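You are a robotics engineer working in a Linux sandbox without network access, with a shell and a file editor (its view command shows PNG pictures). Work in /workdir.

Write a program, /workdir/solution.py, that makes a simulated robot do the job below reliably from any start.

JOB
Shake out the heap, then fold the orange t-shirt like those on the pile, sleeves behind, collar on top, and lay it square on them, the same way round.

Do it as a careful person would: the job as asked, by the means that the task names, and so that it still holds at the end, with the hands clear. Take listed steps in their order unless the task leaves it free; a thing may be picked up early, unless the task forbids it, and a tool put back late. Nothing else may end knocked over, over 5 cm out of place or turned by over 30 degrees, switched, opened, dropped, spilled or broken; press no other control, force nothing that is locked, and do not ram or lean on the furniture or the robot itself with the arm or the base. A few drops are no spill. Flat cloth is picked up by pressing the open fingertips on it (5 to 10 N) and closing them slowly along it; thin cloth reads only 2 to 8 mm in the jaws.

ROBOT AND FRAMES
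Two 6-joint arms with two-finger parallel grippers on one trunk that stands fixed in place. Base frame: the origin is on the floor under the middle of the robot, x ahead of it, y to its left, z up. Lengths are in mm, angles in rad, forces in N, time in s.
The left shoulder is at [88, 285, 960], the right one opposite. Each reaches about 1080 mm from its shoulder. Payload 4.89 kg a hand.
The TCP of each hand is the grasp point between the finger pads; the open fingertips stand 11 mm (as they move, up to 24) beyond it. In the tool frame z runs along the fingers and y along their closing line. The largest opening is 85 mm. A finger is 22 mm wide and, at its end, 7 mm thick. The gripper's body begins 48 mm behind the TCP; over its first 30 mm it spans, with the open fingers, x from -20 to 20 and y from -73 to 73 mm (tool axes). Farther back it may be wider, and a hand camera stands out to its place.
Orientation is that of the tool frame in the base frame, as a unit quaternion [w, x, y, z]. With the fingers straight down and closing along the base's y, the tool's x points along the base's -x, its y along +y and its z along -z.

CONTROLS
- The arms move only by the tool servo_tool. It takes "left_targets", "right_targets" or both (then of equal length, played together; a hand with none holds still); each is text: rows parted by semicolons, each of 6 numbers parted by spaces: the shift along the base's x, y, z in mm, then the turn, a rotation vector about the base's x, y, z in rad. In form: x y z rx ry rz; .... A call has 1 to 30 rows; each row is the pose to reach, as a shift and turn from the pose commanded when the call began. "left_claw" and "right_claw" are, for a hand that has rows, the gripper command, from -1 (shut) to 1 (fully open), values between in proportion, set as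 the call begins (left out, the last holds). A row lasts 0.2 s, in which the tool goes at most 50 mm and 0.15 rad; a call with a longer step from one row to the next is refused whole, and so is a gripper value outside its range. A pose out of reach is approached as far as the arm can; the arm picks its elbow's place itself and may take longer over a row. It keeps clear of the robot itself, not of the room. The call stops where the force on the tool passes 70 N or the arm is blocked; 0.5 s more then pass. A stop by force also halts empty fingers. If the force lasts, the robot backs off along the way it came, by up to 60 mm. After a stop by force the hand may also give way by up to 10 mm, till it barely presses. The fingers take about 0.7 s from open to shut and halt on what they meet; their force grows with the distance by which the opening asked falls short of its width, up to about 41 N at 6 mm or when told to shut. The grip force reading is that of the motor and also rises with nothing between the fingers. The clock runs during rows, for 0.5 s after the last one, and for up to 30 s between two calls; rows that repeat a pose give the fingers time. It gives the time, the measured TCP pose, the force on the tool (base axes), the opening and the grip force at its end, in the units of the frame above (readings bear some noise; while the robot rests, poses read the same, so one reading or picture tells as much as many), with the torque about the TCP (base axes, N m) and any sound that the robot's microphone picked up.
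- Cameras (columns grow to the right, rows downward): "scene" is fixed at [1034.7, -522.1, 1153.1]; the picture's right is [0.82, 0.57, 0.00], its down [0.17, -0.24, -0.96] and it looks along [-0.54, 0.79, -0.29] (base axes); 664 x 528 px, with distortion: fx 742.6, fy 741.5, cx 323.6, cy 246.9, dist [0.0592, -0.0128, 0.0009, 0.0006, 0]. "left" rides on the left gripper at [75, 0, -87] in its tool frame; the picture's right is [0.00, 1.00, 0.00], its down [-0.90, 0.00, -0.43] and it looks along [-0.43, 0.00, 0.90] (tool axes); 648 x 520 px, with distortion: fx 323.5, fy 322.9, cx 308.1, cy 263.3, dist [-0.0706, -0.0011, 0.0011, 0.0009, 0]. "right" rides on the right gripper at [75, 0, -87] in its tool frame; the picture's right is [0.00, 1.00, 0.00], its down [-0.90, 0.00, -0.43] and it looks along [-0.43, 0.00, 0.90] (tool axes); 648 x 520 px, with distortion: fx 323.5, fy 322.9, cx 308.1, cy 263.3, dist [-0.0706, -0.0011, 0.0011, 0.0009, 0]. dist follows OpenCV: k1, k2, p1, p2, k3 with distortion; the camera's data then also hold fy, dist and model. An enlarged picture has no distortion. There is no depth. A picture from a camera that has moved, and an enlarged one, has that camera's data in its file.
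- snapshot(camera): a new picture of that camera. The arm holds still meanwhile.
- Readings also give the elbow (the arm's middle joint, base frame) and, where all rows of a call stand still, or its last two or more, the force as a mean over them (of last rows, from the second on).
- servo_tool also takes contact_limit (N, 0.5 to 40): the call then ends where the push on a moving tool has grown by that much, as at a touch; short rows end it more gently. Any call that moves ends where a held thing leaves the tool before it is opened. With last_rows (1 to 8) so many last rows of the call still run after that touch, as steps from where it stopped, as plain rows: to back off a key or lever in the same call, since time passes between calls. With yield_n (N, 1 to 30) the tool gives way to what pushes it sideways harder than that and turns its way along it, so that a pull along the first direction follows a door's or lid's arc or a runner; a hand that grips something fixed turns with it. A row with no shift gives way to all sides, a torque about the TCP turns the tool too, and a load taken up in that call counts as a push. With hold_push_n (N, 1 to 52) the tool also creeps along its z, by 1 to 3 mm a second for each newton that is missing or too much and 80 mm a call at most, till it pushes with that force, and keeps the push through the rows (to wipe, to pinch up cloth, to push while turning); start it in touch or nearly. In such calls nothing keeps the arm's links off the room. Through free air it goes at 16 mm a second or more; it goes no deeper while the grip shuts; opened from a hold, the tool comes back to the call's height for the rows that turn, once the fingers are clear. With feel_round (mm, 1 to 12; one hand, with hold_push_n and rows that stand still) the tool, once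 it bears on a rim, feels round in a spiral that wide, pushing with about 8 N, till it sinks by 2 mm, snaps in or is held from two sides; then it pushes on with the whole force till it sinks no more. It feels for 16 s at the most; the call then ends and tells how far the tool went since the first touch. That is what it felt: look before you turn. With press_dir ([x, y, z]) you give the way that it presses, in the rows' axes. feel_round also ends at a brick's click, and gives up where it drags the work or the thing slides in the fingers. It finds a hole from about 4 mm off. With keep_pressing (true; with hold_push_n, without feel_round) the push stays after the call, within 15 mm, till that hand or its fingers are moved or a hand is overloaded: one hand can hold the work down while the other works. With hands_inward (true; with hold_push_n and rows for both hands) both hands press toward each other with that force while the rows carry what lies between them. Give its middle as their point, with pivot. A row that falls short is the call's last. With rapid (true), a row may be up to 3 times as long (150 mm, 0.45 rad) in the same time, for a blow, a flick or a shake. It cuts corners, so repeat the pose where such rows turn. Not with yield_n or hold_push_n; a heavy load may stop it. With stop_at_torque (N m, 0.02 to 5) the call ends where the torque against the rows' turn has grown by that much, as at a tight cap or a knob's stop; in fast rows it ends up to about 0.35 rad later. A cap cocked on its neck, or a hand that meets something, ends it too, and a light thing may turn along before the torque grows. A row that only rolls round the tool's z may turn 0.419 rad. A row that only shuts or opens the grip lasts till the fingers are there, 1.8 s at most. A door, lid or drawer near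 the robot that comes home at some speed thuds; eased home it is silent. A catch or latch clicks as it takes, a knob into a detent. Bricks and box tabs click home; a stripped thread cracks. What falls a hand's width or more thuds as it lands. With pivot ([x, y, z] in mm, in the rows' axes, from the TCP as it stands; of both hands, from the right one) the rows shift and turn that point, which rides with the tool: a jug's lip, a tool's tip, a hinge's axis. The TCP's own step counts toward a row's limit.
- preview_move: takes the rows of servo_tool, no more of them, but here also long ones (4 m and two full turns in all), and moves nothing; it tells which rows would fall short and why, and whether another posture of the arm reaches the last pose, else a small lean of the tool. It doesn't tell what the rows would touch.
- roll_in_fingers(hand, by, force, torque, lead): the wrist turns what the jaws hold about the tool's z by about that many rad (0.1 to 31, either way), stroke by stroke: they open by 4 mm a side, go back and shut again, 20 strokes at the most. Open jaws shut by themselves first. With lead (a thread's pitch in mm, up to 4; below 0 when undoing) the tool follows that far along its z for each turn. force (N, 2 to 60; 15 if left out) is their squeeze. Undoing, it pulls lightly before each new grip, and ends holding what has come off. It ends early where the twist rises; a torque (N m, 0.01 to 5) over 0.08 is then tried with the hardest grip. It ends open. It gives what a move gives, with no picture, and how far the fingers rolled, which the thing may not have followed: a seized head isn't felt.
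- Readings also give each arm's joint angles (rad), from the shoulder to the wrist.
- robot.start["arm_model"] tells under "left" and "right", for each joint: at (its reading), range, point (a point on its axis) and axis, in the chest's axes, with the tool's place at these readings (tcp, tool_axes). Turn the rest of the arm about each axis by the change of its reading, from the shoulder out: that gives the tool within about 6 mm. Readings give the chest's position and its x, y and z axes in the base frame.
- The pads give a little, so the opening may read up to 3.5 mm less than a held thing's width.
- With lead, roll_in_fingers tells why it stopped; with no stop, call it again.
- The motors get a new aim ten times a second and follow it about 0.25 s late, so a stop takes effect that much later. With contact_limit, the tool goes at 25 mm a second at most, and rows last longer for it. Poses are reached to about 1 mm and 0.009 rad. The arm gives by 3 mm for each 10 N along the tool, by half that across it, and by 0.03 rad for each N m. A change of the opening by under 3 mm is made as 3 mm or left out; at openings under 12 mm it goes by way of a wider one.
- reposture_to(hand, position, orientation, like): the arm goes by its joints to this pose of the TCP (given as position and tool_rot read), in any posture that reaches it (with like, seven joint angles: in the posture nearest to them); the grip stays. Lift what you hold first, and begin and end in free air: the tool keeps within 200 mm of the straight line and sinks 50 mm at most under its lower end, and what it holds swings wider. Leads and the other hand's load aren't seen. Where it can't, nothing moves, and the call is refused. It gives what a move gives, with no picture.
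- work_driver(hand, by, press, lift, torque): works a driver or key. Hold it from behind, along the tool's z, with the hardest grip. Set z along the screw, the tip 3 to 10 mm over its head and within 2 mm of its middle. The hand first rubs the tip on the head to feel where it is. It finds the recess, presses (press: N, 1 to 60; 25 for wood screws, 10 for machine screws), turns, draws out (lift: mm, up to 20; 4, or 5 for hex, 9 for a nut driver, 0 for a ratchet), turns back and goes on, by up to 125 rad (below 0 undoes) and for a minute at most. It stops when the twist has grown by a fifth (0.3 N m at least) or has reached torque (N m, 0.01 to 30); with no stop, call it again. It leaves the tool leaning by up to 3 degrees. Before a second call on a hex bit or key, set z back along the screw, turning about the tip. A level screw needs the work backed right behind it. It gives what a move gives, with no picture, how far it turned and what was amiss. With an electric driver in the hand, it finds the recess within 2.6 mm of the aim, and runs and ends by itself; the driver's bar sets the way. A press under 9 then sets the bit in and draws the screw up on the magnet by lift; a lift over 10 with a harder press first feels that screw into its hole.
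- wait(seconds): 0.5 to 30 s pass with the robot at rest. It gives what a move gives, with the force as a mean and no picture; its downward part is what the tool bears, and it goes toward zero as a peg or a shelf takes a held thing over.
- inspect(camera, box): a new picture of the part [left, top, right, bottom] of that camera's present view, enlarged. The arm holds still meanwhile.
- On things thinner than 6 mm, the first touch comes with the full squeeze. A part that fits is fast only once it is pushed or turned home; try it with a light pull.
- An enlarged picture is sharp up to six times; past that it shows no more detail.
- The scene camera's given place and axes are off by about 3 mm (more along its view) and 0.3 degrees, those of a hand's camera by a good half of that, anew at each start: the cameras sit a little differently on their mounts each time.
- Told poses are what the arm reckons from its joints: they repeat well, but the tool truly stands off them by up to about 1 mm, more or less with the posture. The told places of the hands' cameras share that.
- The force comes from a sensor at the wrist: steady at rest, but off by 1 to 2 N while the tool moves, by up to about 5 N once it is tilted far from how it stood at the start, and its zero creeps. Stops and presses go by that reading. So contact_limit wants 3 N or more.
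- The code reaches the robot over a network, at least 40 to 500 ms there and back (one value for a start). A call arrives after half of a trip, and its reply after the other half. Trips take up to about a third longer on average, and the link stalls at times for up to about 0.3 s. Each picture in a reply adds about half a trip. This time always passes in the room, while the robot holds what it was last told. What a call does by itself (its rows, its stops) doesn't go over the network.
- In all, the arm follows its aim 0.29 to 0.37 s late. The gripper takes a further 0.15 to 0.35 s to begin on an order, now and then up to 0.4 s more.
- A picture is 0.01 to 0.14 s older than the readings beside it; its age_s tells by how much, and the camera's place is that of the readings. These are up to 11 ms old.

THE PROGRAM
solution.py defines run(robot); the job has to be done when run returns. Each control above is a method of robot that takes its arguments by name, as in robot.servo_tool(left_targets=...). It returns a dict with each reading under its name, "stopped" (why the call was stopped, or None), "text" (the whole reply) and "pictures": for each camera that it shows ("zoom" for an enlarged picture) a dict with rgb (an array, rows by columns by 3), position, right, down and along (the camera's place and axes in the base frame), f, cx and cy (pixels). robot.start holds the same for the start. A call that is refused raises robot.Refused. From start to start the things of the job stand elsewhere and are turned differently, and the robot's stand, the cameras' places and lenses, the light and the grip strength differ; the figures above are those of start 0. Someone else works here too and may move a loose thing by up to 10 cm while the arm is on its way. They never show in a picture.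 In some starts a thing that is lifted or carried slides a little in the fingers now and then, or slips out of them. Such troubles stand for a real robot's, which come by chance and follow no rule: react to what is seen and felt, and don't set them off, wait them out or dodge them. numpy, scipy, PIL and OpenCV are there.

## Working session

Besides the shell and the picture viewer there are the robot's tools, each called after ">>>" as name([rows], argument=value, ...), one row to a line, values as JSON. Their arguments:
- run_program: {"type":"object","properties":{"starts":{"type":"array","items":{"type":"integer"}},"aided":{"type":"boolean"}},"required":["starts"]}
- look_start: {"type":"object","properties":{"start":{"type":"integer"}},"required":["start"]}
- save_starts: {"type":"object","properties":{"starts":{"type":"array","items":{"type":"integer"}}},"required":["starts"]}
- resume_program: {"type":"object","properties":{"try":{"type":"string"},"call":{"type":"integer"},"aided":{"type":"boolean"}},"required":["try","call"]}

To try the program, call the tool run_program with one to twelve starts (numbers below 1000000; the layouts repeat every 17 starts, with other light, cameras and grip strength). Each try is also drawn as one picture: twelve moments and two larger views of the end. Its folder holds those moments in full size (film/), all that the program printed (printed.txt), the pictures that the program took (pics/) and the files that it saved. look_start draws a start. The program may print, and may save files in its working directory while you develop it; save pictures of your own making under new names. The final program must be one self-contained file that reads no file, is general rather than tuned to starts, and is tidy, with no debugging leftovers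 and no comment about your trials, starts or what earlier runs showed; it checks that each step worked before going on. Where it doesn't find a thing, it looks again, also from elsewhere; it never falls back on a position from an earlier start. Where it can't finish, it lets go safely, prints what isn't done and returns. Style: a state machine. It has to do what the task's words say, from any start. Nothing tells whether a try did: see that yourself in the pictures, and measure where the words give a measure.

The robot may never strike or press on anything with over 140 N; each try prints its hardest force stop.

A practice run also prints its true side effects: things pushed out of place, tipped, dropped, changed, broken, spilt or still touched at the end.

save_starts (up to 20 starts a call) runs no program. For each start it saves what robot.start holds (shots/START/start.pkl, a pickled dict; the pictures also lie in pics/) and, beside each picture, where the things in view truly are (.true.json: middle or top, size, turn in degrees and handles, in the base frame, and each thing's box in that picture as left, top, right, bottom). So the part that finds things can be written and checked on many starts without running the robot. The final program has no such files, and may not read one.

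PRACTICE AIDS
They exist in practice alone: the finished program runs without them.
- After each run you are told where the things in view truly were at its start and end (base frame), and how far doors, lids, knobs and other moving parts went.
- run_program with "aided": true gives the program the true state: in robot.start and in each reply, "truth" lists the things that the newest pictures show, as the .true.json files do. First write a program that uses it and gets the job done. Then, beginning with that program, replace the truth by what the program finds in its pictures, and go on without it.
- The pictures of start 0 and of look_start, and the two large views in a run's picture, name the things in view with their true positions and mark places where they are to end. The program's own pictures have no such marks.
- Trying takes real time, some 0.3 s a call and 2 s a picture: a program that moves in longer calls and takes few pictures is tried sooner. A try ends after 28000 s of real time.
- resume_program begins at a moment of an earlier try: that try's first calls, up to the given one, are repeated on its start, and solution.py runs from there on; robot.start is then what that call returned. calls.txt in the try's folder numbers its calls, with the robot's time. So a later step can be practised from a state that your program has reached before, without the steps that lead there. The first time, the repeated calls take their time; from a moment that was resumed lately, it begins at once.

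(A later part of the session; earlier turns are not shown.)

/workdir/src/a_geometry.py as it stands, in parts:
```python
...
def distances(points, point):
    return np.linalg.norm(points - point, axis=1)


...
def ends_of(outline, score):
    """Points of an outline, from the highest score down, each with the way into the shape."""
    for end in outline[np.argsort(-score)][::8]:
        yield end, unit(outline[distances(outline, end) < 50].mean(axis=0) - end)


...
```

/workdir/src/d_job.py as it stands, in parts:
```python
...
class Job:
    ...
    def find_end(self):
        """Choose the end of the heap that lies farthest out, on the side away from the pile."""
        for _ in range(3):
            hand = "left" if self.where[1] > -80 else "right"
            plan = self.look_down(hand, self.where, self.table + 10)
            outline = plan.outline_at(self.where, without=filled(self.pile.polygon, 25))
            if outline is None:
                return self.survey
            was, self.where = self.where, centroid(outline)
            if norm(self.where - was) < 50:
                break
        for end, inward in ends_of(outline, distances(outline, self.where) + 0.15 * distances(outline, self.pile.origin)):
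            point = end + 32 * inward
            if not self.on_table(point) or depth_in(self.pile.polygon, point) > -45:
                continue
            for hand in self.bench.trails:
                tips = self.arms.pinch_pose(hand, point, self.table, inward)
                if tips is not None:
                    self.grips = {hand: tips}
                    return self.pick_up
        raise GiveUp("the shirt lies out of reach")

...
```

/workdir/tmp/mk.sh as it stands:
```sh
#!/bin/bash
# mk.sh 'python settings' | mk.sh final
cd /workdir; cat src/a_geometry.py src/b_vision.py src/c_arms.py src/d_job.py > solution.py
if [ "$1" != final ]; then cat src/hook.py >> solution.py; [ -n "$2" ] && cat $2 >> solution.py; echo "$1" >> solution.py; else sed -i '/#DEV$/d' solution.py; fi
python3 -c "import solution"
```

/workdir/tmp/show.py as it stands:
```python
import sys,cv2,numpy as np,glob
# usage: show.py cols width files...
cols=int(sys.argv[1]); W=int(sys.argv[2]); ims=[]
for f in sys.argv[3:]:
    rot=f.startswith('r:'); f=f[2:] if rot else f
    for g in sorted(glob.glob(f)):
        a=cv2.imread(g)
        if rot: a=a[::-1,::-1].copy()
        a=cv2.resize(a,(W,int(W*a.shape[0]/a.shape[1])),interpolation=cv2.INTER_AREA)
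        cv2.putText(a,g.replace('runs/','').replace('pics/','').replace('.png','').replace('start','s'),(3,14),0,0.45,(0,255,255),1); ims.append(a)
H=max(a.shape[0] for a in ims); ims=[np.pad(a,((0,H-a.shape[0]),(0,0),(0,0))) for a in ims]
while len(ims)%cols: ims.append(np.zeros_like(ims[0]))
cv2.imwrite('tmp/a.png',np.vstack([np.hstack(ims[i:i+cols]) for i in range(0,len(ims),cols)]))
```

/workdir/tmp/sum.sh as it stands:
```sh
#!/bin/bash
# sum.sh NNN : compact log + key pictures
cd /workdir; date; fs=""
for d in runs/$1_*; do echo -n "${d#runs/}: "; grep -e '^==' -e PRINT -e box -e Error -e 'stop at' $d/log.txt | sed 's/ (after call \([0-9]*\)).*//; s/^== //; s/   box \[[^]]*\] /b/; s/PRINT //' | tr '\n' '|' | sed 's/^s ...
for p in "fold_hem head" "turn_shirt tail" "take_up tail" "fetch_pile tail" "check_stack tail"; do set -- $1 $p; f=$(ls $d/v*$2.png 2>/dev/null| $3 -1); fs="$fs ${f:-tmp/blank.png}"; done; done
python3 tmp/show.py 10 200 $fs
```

View /workdir/tmp/a.png

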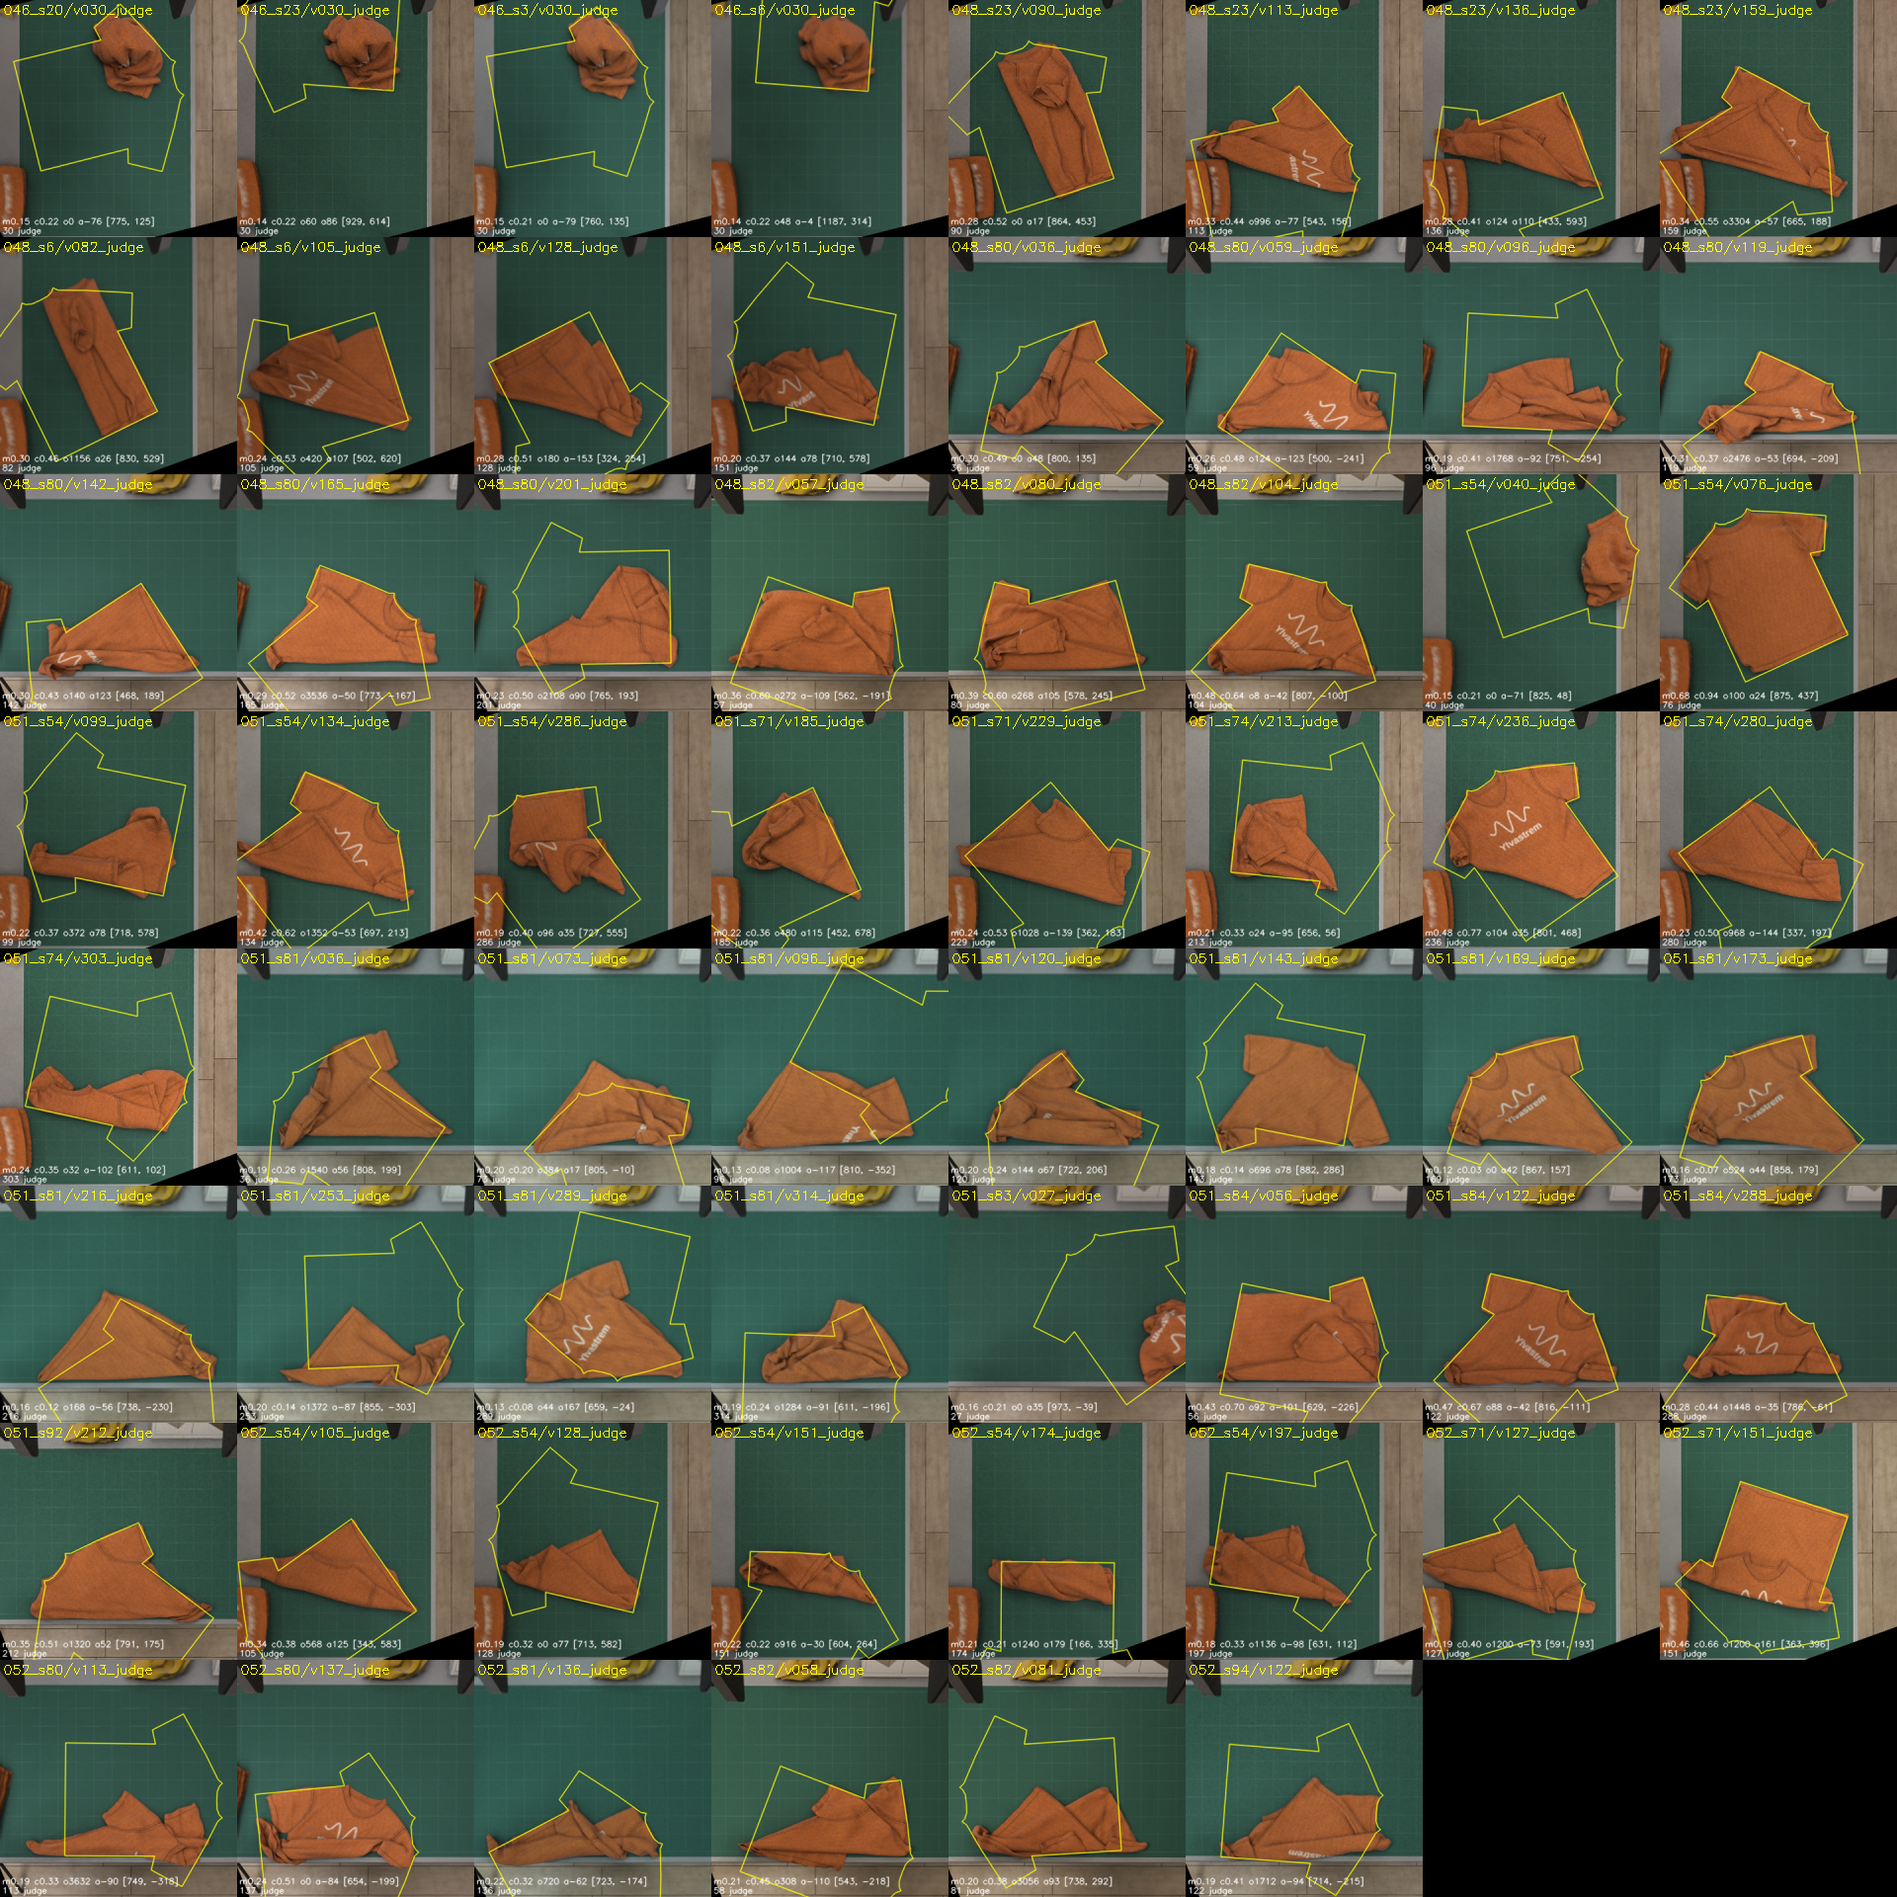

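```bash
cd /workdir && python3 - <<'E'
p='src/d_job.py'; s=open(p).read()
s=s.replace("""        for end, inward in ends_of(outline, distances(outline, self.where) + 0.15 * distances(outline, self.pile.origin)):
            point = end + 32 * inward
""","""        score, depth = distances(outline, self.where) + 0.15 * distances(outline, self.pile.origin), 32
        if self.visits["draw_out"]:
            # The corners that hung free as the shirt was drawn out now lie ahead.
            score, depth = score + 1.5 * outline @ self.bench.drawing.ahead, 24
        for end, inward in ends_of(outline, score):
            point = end + depth * inward
""")
open(p,'w').write(s)
E
tmp/mk.sh "STOP={'recover':5}; LIMIT=1300"
```

```text
(no output)
```

>>> run_program(starts=[100,101,102,103,104,105,106,107,108,109,110,111])

```text
start 100: the program ran to its end; ended at 343 s after 142 calls; force stops 0; side effects: none; picture: runs/053_start100/film.png
truly, at the start (base frame, mm): orange t-shirt middle [824.0, 155.0, 762.0], its own corners (two of the hem, then the upper outer ends) [[748.0, 133.0, 731.0], [817.0, 157.0, 731.0], [894.0, 69.0, 731.0], [753.0, 218.0, 731.0]], the middle of its top edge [911.0, 151.0, 735.0], 20% lying open
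truly, at the end (base frame, mm): orange t-shirt middle [839.0, 517.0, 784.0], its own corners (two of the hem, then the upper outer ends) [[920.0, 587.0, 782.0], [963.0, 492.0, 780.0], [851.0, 554.0, 782.0], [854.0, 494.0, 777.0]], the middle of its top edge [950.0, 534.0, 773.0], 28% lying open; folded orange t-shirt middle [853.0, 521.0, 761.0], turned -75.0 degrees; folded orange t-shirt middle [866.0, 522.0, 740.0], turned -78.0 degrees

start 101: the program ran to its end; ended at 335 s after 141 calls; force stops 0; side effects: none; picture: runs/053_start101/film.png
truly, at the start (base frame, mm): orange t-shirt middle [765.0, 200.0, 762.0], its own corners (two of the hem, then the upper outer ends) [[690.0, 228.0, 731.0], [760.0, 206.0, 731.0], [770.0, 90.0, 731.0], [746.0, 293.0, 731.0]], the middle of its top edge [832.0, 145.0, 735.0], 20% lying open; folded orange t-shirt middle [772.0, 463.0, 761.0], turned -72.0 degrees; folded orange t-shirt middle [785.0, 463.0, 740.0], turned -74.0 degrees
truly, at the end (base frame, mm): orange t-shirt middle [763.0, 465.0, 785.0], its own corners (two of the hem, then the upper outer ends) [[835.0, 544.0, 782.0], [854.0, 448.0, 779.0], [770.0, 485.0, 788.0], [802.0, 456.0, 777.0]], the middle of its top edge [877.0, 509.0, 773.0], 29% lying open; folded orange t-shirt middle [775.0, 459.0, 761.0], turned -71.0 degrees; folded orange t-shirt middle [788.0, 458.0, 740.0], turned -73.0 degrees

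start 102: the program ran to its end; ended at 398 s after 141 calls; force stops 0; side effects: none; picture: runs/053_start102/film.png
truly, at the start (base frame, mm): orange t-shirt middle [836.0, 146.0, 762.0], its own corners (two of the hem, then the upper outer ends) [[758.0, 130.0, 731.0], [829.0, 148.0, 731.0], [898.0, 55.0, 731.0], [771.0, 214.0, 731.0]], the middle of its top edge [922.0, 134.0, 735.0], 20% lying open; folded orange t-shirt middle [872.0, 374.0, 761.0], turned -88.0 degrees; folded orange t-shirt middle [883.0, 368.0, 740.0], turned -91.0 degrees
truly, at the end (base frame, mm): orange t-shirt middle [864.0, 377.0, 784.0], its own corners (two of the hem, then the upper outer ends) [[949.0, 453.0, 774.0], [973.0, 328.0, 776.0], [896.0, 396.0, 782.0], [873.0, 344.0, 779.0]], the middle of its top edge [982.0, 375.0, 773.0], 28% lying open; folded orange t-shirt middle [871.0, 377.0, 761.0], turned -87.0 degrees; folded orange t-shirt middle [883.0, 370.0, 740.0], turned -90.0 degrees

start 103: the program ran to its end; ended at 375 s after 149 calls; force stops 0; side effects: none; picture: runs/053_start103/film.png
truly, at the start (base frame, mm): orange t-shirt middle [843.0, 281.0, 762.0], its own corners (two of the hem, then the upper outer ends) [[769.0, 310.0, 731.0], [838.0, 287.0, 731.0], [847.0, 171.0, 731.0], [825.0, 374.0, 731.0]], the middle of its top edge [909.0, 225.0, 735.0], 20% lying open; folded orange t-shirt middle [843.0, 563.0, 761.0], turned -90.0 degrees
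truly, at the end (base frame, mm): orange t-shirt middle [833.0, 567.0, 784.0], its own corners (two of the hem, then the upper outer ends) [[931.0, 620.0, 779.0], [952.0, 502.0, 784.0], [856.0, 591.0, 781.0], [850.0, 535.0, 776.0]], the middle of its top edge [946.0, 567.0, 775.0], 29% lying open; folded orange t-shirt middle [858.0, 560.0, 740.0], turned -94.0 degrees

start 104: the program ran to its end; ended at 406 s after 163 calls; force stops 0; side effects: none; picture: runs/053_start104/film.png
truly, at the start (base frame, mm): orange t-shirt middle [774.0, 120.0, 762.0], its own corners (two of the hem, then the upper outer ends) [[696.0, 136.0, 731.0], [769.0, 125.0, 731.0], [797.0, 12.0, 731.0], [740.0, 209.0, 731.0]], the middle of its top edge [850.0, 77.0, 735.0], 21% lying open; folded orange t-shirt middle [807.0, 433.0, 761.0], turned -72.0 degrees; folded orange t-shirt middle [821.0, 433.0, 740.0], turned -75.0 degrees
truly, at the end (base frame, mm): orange t-shirt middle [797.0, 434.0, 785.0], its own corners (two of the hem, then the upper outer ends) [[871.0, 500.0, 775.0], [928.0, 386.0, 785.0], [804.0, 470.0, 796.0], [844.0, 400.0, 780.0]], the middle of its top edge [902.0, 479.0, 773.0], 29% lying open; folded orange t-shirt middle [812.0, 436.0, 761.0], turned -73.0 degrees; folded orange t-shirt middle [826.0, 436.0, 740.0], turned -76.0 degrees

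start 105: the program ran to its end; ended at 348 s after 133 calls; force stops 0; side effects: none; picture: runs/053_start105/film.png
truly, at the start (base frame, mm): orange t-shirt middle [828.0, 272.0, 762.0], its own corners (two of the hem, then the upper outer ends) [[822.0, 192.0, 731.0], [824.0, 265.0, 731.0], [933.0, 307.0, 731.0], [744.0, 228.0, 731.0]], the middle of its top edge [862.0, 352.0, 735.0], 21% lying open; folded orange t-shirt middle [552.0, 276.0, 761.0], turned 0.0 degrees; folded orange t-shirt middle [561.0, 286.0, 740.0], turned -2.0 degrees
truly, at the end (base frame, mm): orange t-shirt middle [555.0, 263.0, 785.0], its own corners (two of the hem, then the upper outer ends) [[485.0, 353.0, 779.0], [612.0, 349.0, 773.0], [532.0, 300.0, 791.0], [529.0, 291.0, 777.0]], the middle of its top edge [566.0, 384.0, 773.0], 29% lying open; folded orange t-shirt middle [558.0, 274.0, 761.0], turned 0.0 degrees; folded orange t-shirt middle [566.0, 284.0, 740.0], turned -2.0 degrees

start 106: the program ran to its end; ended at 333 s after 142 calls; force stops 0; side effects: none; picture: runs/053_start106/film.png
truly, at the start (base frame, mm): orange t-shirt middle [825.0, 194.0, 762.0], its own corners (two of the hem, then the upper outer ends) [[748.0, 212.0, 731.0], [820.0, 199.0, 731.0], [846.0, 86.0, 731.0], [794.0, 283.0, 731.0]], the middle of its top edge [900.0, 149.0, 735.0], 21% lying open
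truly, at the end (base frame, mm): orange t-shirt middle [884.0, 477.0, 785.0], its own corners (two of the hem, then the upper outer ends) [[953.0, 557.0, 776.0], [986.0, 493.0, 776.0], [886.0, 504.0, 782.0], [908.0, 462.0, 786.0]], the middle of its top edge [992.0, 525.0, 773.0], 27% lying open; folded orange t-shirt middle [890.0, 483.0, 761.0], turned -65.0 degrees; folded orange t-shirt middle [904.0, 483.0, 740.0], turned -67.0 degrees

start 107: the program ran to its end; ended at 459 s after 190 calls; force stops 0; side effects: none; picture: runs/053_start107/film.png
truly, at the start (base frame, mm): orange t-shirt middle [792.0, 167.0, 762.0], its own corners (two of the hem, then the upper outer ends) [[713.0, 172.0, 731.0], [786.0, 171.0, 731.0], [829.0, 63.0, 731.0], [747.0, 250.0, 731.0]], the middle of its top edge [873.0, 134.0, 735.0], 21% lying open
truly, at the end (base frame, mm): orange t-shirt middle [852.0, 428.0, 784.0], its own corners (two of the hem, then the upper outer ends) [[941.0, 477.0, 778.0], [976.0, 371.0, 782.0], [856.0, 460.0, 790.0], [895.0, 384.0, 780.0]], the middle of its top edge [955.0, 433.0, 773.0], 26% lying open; folded orange t-shirt middle [868.0, 424.0, 761.0], turned -86.0 degrees; folded orange t-shirt middle [881.0, 419.0, 740.0], turned -89.0 degrees

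start 108: the program ran to its end; ended at 318 s after 134 calls; force stops 0; side effects: none; picture: runs/053_start108/film.png
truly, at the start (base frame, mm): orange t-shirt middle [834.0, 276.0, 762.0], its own corners (two of the hem, then the upper outer ends) [[848.0, 198.0, 731.0], [832.0, 269.0, 731.0], [927.0, 336.0, 731.0], [764.0, 213.0, 731.0]], the middle of its top edge [848.0, 362.0, 735.0], 21% lying open; folded orange t-shirt middle [527.0, 359.0, 761.0], turned 10.0 degrees; folded orange t-shirt middle [527.0, 373.0, 740.0], turned 7.0 degrees
truly, at the end (base frame, mm): orange t-shirt middle [529.0, 352.0, 783.0], its own corners (two of the hem, then the upper outer ends) [[415.0, 415.0, 744.0], [566.0, 452.0, 776.0], [491.0, 394.0, 786.0], [502.0, 362.0, 776.0]], the middle of its top edge [525.0, 473.0, 764.0], 31% lying open; folded orange t-shirt middle [535.0, 353.0, 761.0], turned 9.0 degrees; folded orange t-shirt middle [535.0, 366.0, 740.0], turned 6.0 degrees

start 109: the program ran to its end; ended at 325 s after 142 calls; force stops 0; side effects: none; picture: runs/053_start109/film.png
truly, at the start (base frame, mm): orange t-shirt middle [826.0, 234.0, 762.0], its own corners (two of the hem, then the upper outer ends) [[747.0, 229.0, 731.0], [819.0, 238.0, 731.0], [876.0, 136.0, 731.0], [770.0, 311.0, 731.0]], the middle of its top edge [910.0, 212.0, 735.0], 21% lying open; folded orange t-shirt middle [854.0, 571.0, 761.0], turned -122.0 degrees; folded orange t-shirt middle [856.0, 564.0, 740.0], turned -125.0 degrees
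truly, at the end (base frame, mm): orange t-shirt middle [848.0, 580.0, 785.0], its own corners (two of the hem, then the upper outer ends) [[966.0, 604.0, 777.0], [918.0, 482.0, 773.0], [865.0, 580.0, 784.0], [842.0, 565.0, 781.0]], the middle of its top edge [940.0, 507.0, 773.0], 27% lying open; folded orange t-shirt middle [853.0, 576.0, 761.0], turned -123.0 degrees; folded orange t-shirt middle [856.0, 568.0, 740.0], turned -126.0 degrees

start 110: the program ran to its end; ended at 456 s after 187 calls; force stops 0; side effects: none; picture: runs/053_start110/film.png
truly, at the start (base frame, mm): orange t-shirt middle [796.0, 36.0, 762.0], its own corners (two of the hem, then the upper outer ends) [[717.0, 45.0, 731.0], [790.0, 40.0, 731.0], [827.0, -70.0, 731.0], [755.0, 121.0, 731.0]], the middle of its top edge [874.0, -2.0, 735.0], 20% lying open; folded orange t-shirt middle [889.0, 365.0, 761.0], turned -80.0 degrees; folded orange t-shirt middle [902.0, 366.0, 740.0], turned -83.0 degrees
truly, at the end (base frame, mm): orange t-shirt middle [875.0, 367.0, 784.0], its own corners (two of the hem, then the upper outer ends) [[951.0, 441.0, 777.0], [995.0, 325.0, 774.0], [880.0, 393.0, 780.0], [910.0, 339.0, 778.0]], the middle of its top edge [992.0, 380.0, 773.0], 28% lying open; folded orange t-shirt middle [890.0, 366.0, 761.0], turned -80.0 degrees; folded orange t-shirt middle [903.0, 367.0, 740.0], turned -83.0 degrees

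start 111: the program ran to its end; ended at 358 s after 142 calls; force stops 0; side effects: none; picture: runs/053_start111/film.png
truly, at the start (base frame, mm): orange t-shirt middle [863.0, 207.0, 762.0], its own corners (two of the hem, then the upper outer ends) [[789.0, 235.0, 731.0], [859.0, 213.0, 731.0], [869.0, 97.0, 731.0], [844.0, 300.0, 731.0]], the middle of its top edge [931.0, 153.0, 735.0], 21% lying open; folded orange t-shirt middle [788.0, 544.0, 761.0], turned -87.0 degrees; folded orange t-shirt middle [799.0, 538.0, 740.0], turned -90.0 degrees
truly, at the end (base frame, mm): orange t-shirt middle [780.0, 546.0, 784.0], its own corners (two of the hem, then the upper outer ends) [[881.0, 597.0, 777.0], [887.0, 506.0, 777.0], [806.0, 570.0, 781.0], [790.0, 492.0, 785.0]], the middle of its top edge [892.0, 557.0, 773.0], 26% lying open; folded orange t-shirt middle [784.0, 545.0, 761.0], turned -87.0 degrees; folded orange t-shirt middle [796.0, 539.0, 740.0], turned -90.0 degrees
```

```bash
cd /workdir && tmp/sum.sh 053
```

```text
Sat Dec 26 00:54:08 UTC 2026
053_start100: survey|b[219, 178] a13.9 out0|measure|b[220, 178] a14.5 out3|b[219, 179] a14.7 out3|make_room|find_end|PSDJ|corner hem 1.0 0.55|PSDJ|S|fold_side|fold_side|fold_hem|collar 411 [[407.0, 84.0], [414.0, -93.0]]|turn_shirt|b[217, 179] a-5.0 out4|turn_shirt|b[220, 180] a-169.6 out2|fetch_pile|b[219, 179] a14.5 out4|fetch_pile|b[221, 178] a14.7 out3|take_up|b[219, 180] a-169.5 out2|stack|check_stack|b[220, 193] a14.8 out3|print at -47 -3|return_stack|check_stack|b[222, 191] a15.0 out4|print at -48 -2|Done: the shirt lies folded on the pile.|t343
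053_start101: survey|b[219, 178] a18.7 out0|measure|b[221, 179] a18.6 out4|b[222, 180] a18.5 out3|make_room|find_end|PSDJ|corner hem 1.0 0.54|PSDJ|S|fold_side|fold_side|fold_hem|collar 410 [[405.0, 88.0], [413.0, -96.0]]|turn_shirt|b[207, 185] a-2.2 out6|turn_shirt|b[210, 185] a-171.2 out3|fetch_pile|b[222, 180] a18.5 out4|fetch_pile|b[221, 180] a18.9 out3|take_up|b[209, 185] a-171.2 out3|stack|check_stack|b[231, 199] a20.7 out4|print at -34 9|return_stack|check_stack|b[233, 196] a20.5 out5|print at -34 10|Done: the shirt lies folded on the pile.|t335
053_start102: survey|b[219, 178] a2.2 out0|measure|b[222, 180] a2.4 out3|b[222, 181] a2.2 out3|make_room|find_end|PSDJ|corner hem 1.0 0.55|PSDJ|S|fold_side|fold_side|fold_hem|collar 411 [[405.0, 98.0], [404.0, -83.0]]|turn_shirt|b[214, 182] a1.1 out2|turn_shirt|b[216, 182] a171.3 out2|fetch_pile|b[222, 181] a2.2 out3|fetch_pile|b[222, 180] a2.5 out2|take_up|b[216, 182] a171.2 out2|stack|check_stack|b[224, 196] a2.5 out5|print at -40 -2|return_stack|check_stack|b[226, 193] a3.3 out5|print at -42 0|Done: the shirt lies folded on the pile.|t398
053_start103: survey|b[219, 178] a1.6 out0|measure|b[222, 180] a0.1 out2|b[222, 180] a0.4 out2|make_room|find_end|PSDJ|corner hem 1.0 0.64|PSDJ|S|fold_side|fold_side|fold_hem|collar 414 [[411.0, 80.0], [402.0, -98.0]]|turn_shirt|b[220, 184] a-1.8 out3|turn_shirt|b[223, 183] a-167.4 out3|turn_shirt|b[225, 184] a-178.4 out3|fetch_pile|b[222, 180] a0.4 out3|fetch_pile|b[221, 180] a0.4 out3|take_up|b[225, 184] a-178.4 out3|stack|check_stack|b[228, 200] a1.2 out3|print at -52 -2|return_stack|check_stack|b[226, 197] a-0.5 out2|print at -50 -1|Done: the shirt lies folded on the pile.|t375
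053_start104: survey|b[219, 178] a18.2 out0|measure|b[221, 180] a18.0 out3|b[222, 180] a18.2 out3|make_room|find_end|PSDJ|corner hem 1.0 0.64|PSDJ|corner hem 0.72 0.43|PSDJ|S|fold_side|fold_side|fold_hem|collar 409 [[404.0, 79.0], [407.0, -93.0]]|turn_shirt|b[217, 175] a-3.9 out2|turn_shirt|b[218, 174] a-172.4 out2|fetch_pile|b[222, 180] a18.3 out3|fetch_pile|b[224, 180] a17.8 out4|take_up|b[218, 173] a-172.4 out2|stack|check_stack|b[222, 196] a18.3 out7|print at -41 11|return_stack|check_stack|b[223, 197] a18.8 out8|print at -41 13|Done: the shirt lies folded on the pile.|t406
053_start105: survey|b[219, 178] a90.1 out0|measure|b[220, 178] a90.5 out3|b[221, 178] a90.5 out3|make_room|b[220, 178] a90.6 out4|make_room|b[220, 178] a90.2 out4|find_end|PSDJ|S|fold_side|fold_side|fold_hem|collar 411 [[409.0, 83.0], [413.0, -94.0]]|turn_shirt|b[207, 178] a32.0 out4|turn_shirt|b[208, 178] a165.7 out5|fetch_pile|b[220, 178] a90.0 out3|fetch_pile|b[221, 179] a90.5 out3|take_up|b[208, 178] a165.7 out5|stack|check_stack|b[234, 196] a91.1 out5|print at -41 -14|return_stack|check_stack|b[236, 194] a89.8 out5|print at -43 -15|Done: the shirt lies folded on the pile.|t348
053_start106: survey|b[219, 178] a25.6 out0|measure|b[216, 176] a25.6 out3|b[216, 176] a25.5 out3|make_room|find_end|PSDJ|corner hem 1.0 0.57|PSDJ|S|fold_side|fold_side|fold_hem|collar 410 [[403.0, 88.0], [407.0, -83.0]]|turn_shirt|b[215, 175] a-4.3 out2|turn_shirt|b[216, 175] a-170.6 out3|fetch_pile|b[216, 176] a25.5 out3|fetch_pile|b[219, 176] a26.1 out2|take_up|b[216, 174] a-170.3 out4|stack|check_stack|b[220, 184] a26.4 out4|print at -44 -5|return_stack|check_stack|b[221, 182] a25.7 out4|print at -42 -3|Done: the shirt lies folded on the pile.|t333
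053_start107: survey|b[219, 178] a4.0 out0|measure|b[221, 179] a4.4 out4|b[221, 180] a4.5 out3|make_room|find_end|PSDJ|S|corner hem 1.0 0.65|PSDJ|S|corner hem 1.0 0.73|PSDJ|S|fold_side|fold_side|fold_hem|collar 408 [[398.0, 100.0], [405.0, -70.0]]|turn_shirt|b[214, 172] a-4.9 out2|turn_shirt|b[216, 173] a-173.3 out2|fetch_pile|b[221, 179] a4.5 out4|fetch_pile|b[221, 180] a4.5 out3|take_up|b[216, 173] a-173.1 out2|stack|check_stack|b[221, 191] a6.3 out4|print at -47 3|return_stack|check_stack|b[220, 188] a6.5 out4|print at -45 4|Done: the shirt lies folded on the pile.|t459
053_start108: survey|b[219, 178] a99.1 out0|measure|b[219, 178] a99.7 out4|b[222, 179] a99.8 out4|make_room|b[222, 179] a99.7 out4|make_room|b[221, 180] a99.5 out4|find_end|PSDJ|S|fold_side|fold_side|fold_hem|collar 411 [[415.0, 95.0], [415.0, -80.0]]|turn_shirt|b[211, 177] a26.7 out3|turn_shirt|b[210, 177] a166.0 out3|fetch_pile|b[222, 180] a99.6 out4|fetch_pile|b[222, 179] a99.8 out4|take_up|b[211, 177] a166.1 out2|stack|check_stack|b[230, 201] a100.2 out7|print at -35 -7|return_stack|check_stack|b[228, 198] a99.2 out8|print at -31 -9|Done: the shirt lies folded on the pile.|t318
053_start109: survey|b[219, 178] a-29.0 out0|measure|b[217, 175] a-31.6 out4|b[218, 176] a-31.6 out4|make_room|find_end|PSDJ|corner hem 1.0 0.51|PSDJ|S|fold_side|fold_side|fold_hem|collar 409 [[400.0, 89.0], [402.0, -87.0]]|turn_shirt|b[216, 178] a0.2 out4|turn_shirt|b[214, 176] a168.7 out4|fetch_pile|b[218, 176] a-31.6 out4|fetch_pile|b[218, 176] a-31.2 out4|take_up|b[214, 176] a168.5 out4|stack|check_stack|b[222, 194] a-29.1 out6|print at -45 -10|return_stack|check_stack|b[222, 191] a-29.4 out4|print at -47 -9|Done: the shirt lies folded on the pile.|t325
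053_start110: survey|b[219, 178] a9.9 out0|measure|b[219, 178] a9.9 out4|b[221, 179] a9.7 out4|make_room|find_end|PSDJ|corner hem 1.0 0.51|PSDJ|corner hem 1.0 0.36|PSDJ|corner sleeve 1.0 0.45|PSDJ|S|fold_side|fold_side|fold_hem|collar 412 [[404.0, 94.0], [412.0, -86.0]]|turn_shirt|b[214, 182] a-6.1 out2|turn_shirt|b[215, 182] a-171.2 out2|fetch_pile|b[221, 179] a9.8 out3|fetch_pile|b[221, 179] a10.3 out3|take_up|b[214, 182] a-171.1 out2|stack|check_stack|b[227, 195] a10.3 out5|print at -42 -3|return_stack|check_stack|b[230, 191] a10.5 out5|print at -43 -2|Done: the shirt lies folded on the pile.|t456
053_start111: survey|b[219, 178] a4.1 out0|measure|b[219, 178] a2.7 out2|b[220, 178] a2.8 out3|make_room|find_end|PSDJ|corner hem 1.0 0.53|PSDJ|S|fold_side|fold_side|fold_hem|collar 410 [[405.0, 98.0], [405.0, -74.0]]|turn_shirt|b[217, 175] a3.8 out2|turn_shirt|b[217, 175] a171.3 out2|fetch_pile|b[220, 179] a2.8 out4|fetch_pile|b[220, 178] a2.8 out3|take_up|b[217, 174] a171.4 out3|stack|check_stack|b[221, 186] a3.6 out5|print at -41 7|return_stack|check_stack|b[221, 183] a4.4 out4|print at -42 7|Done: the shirt lies folded on the pile.|t358
```

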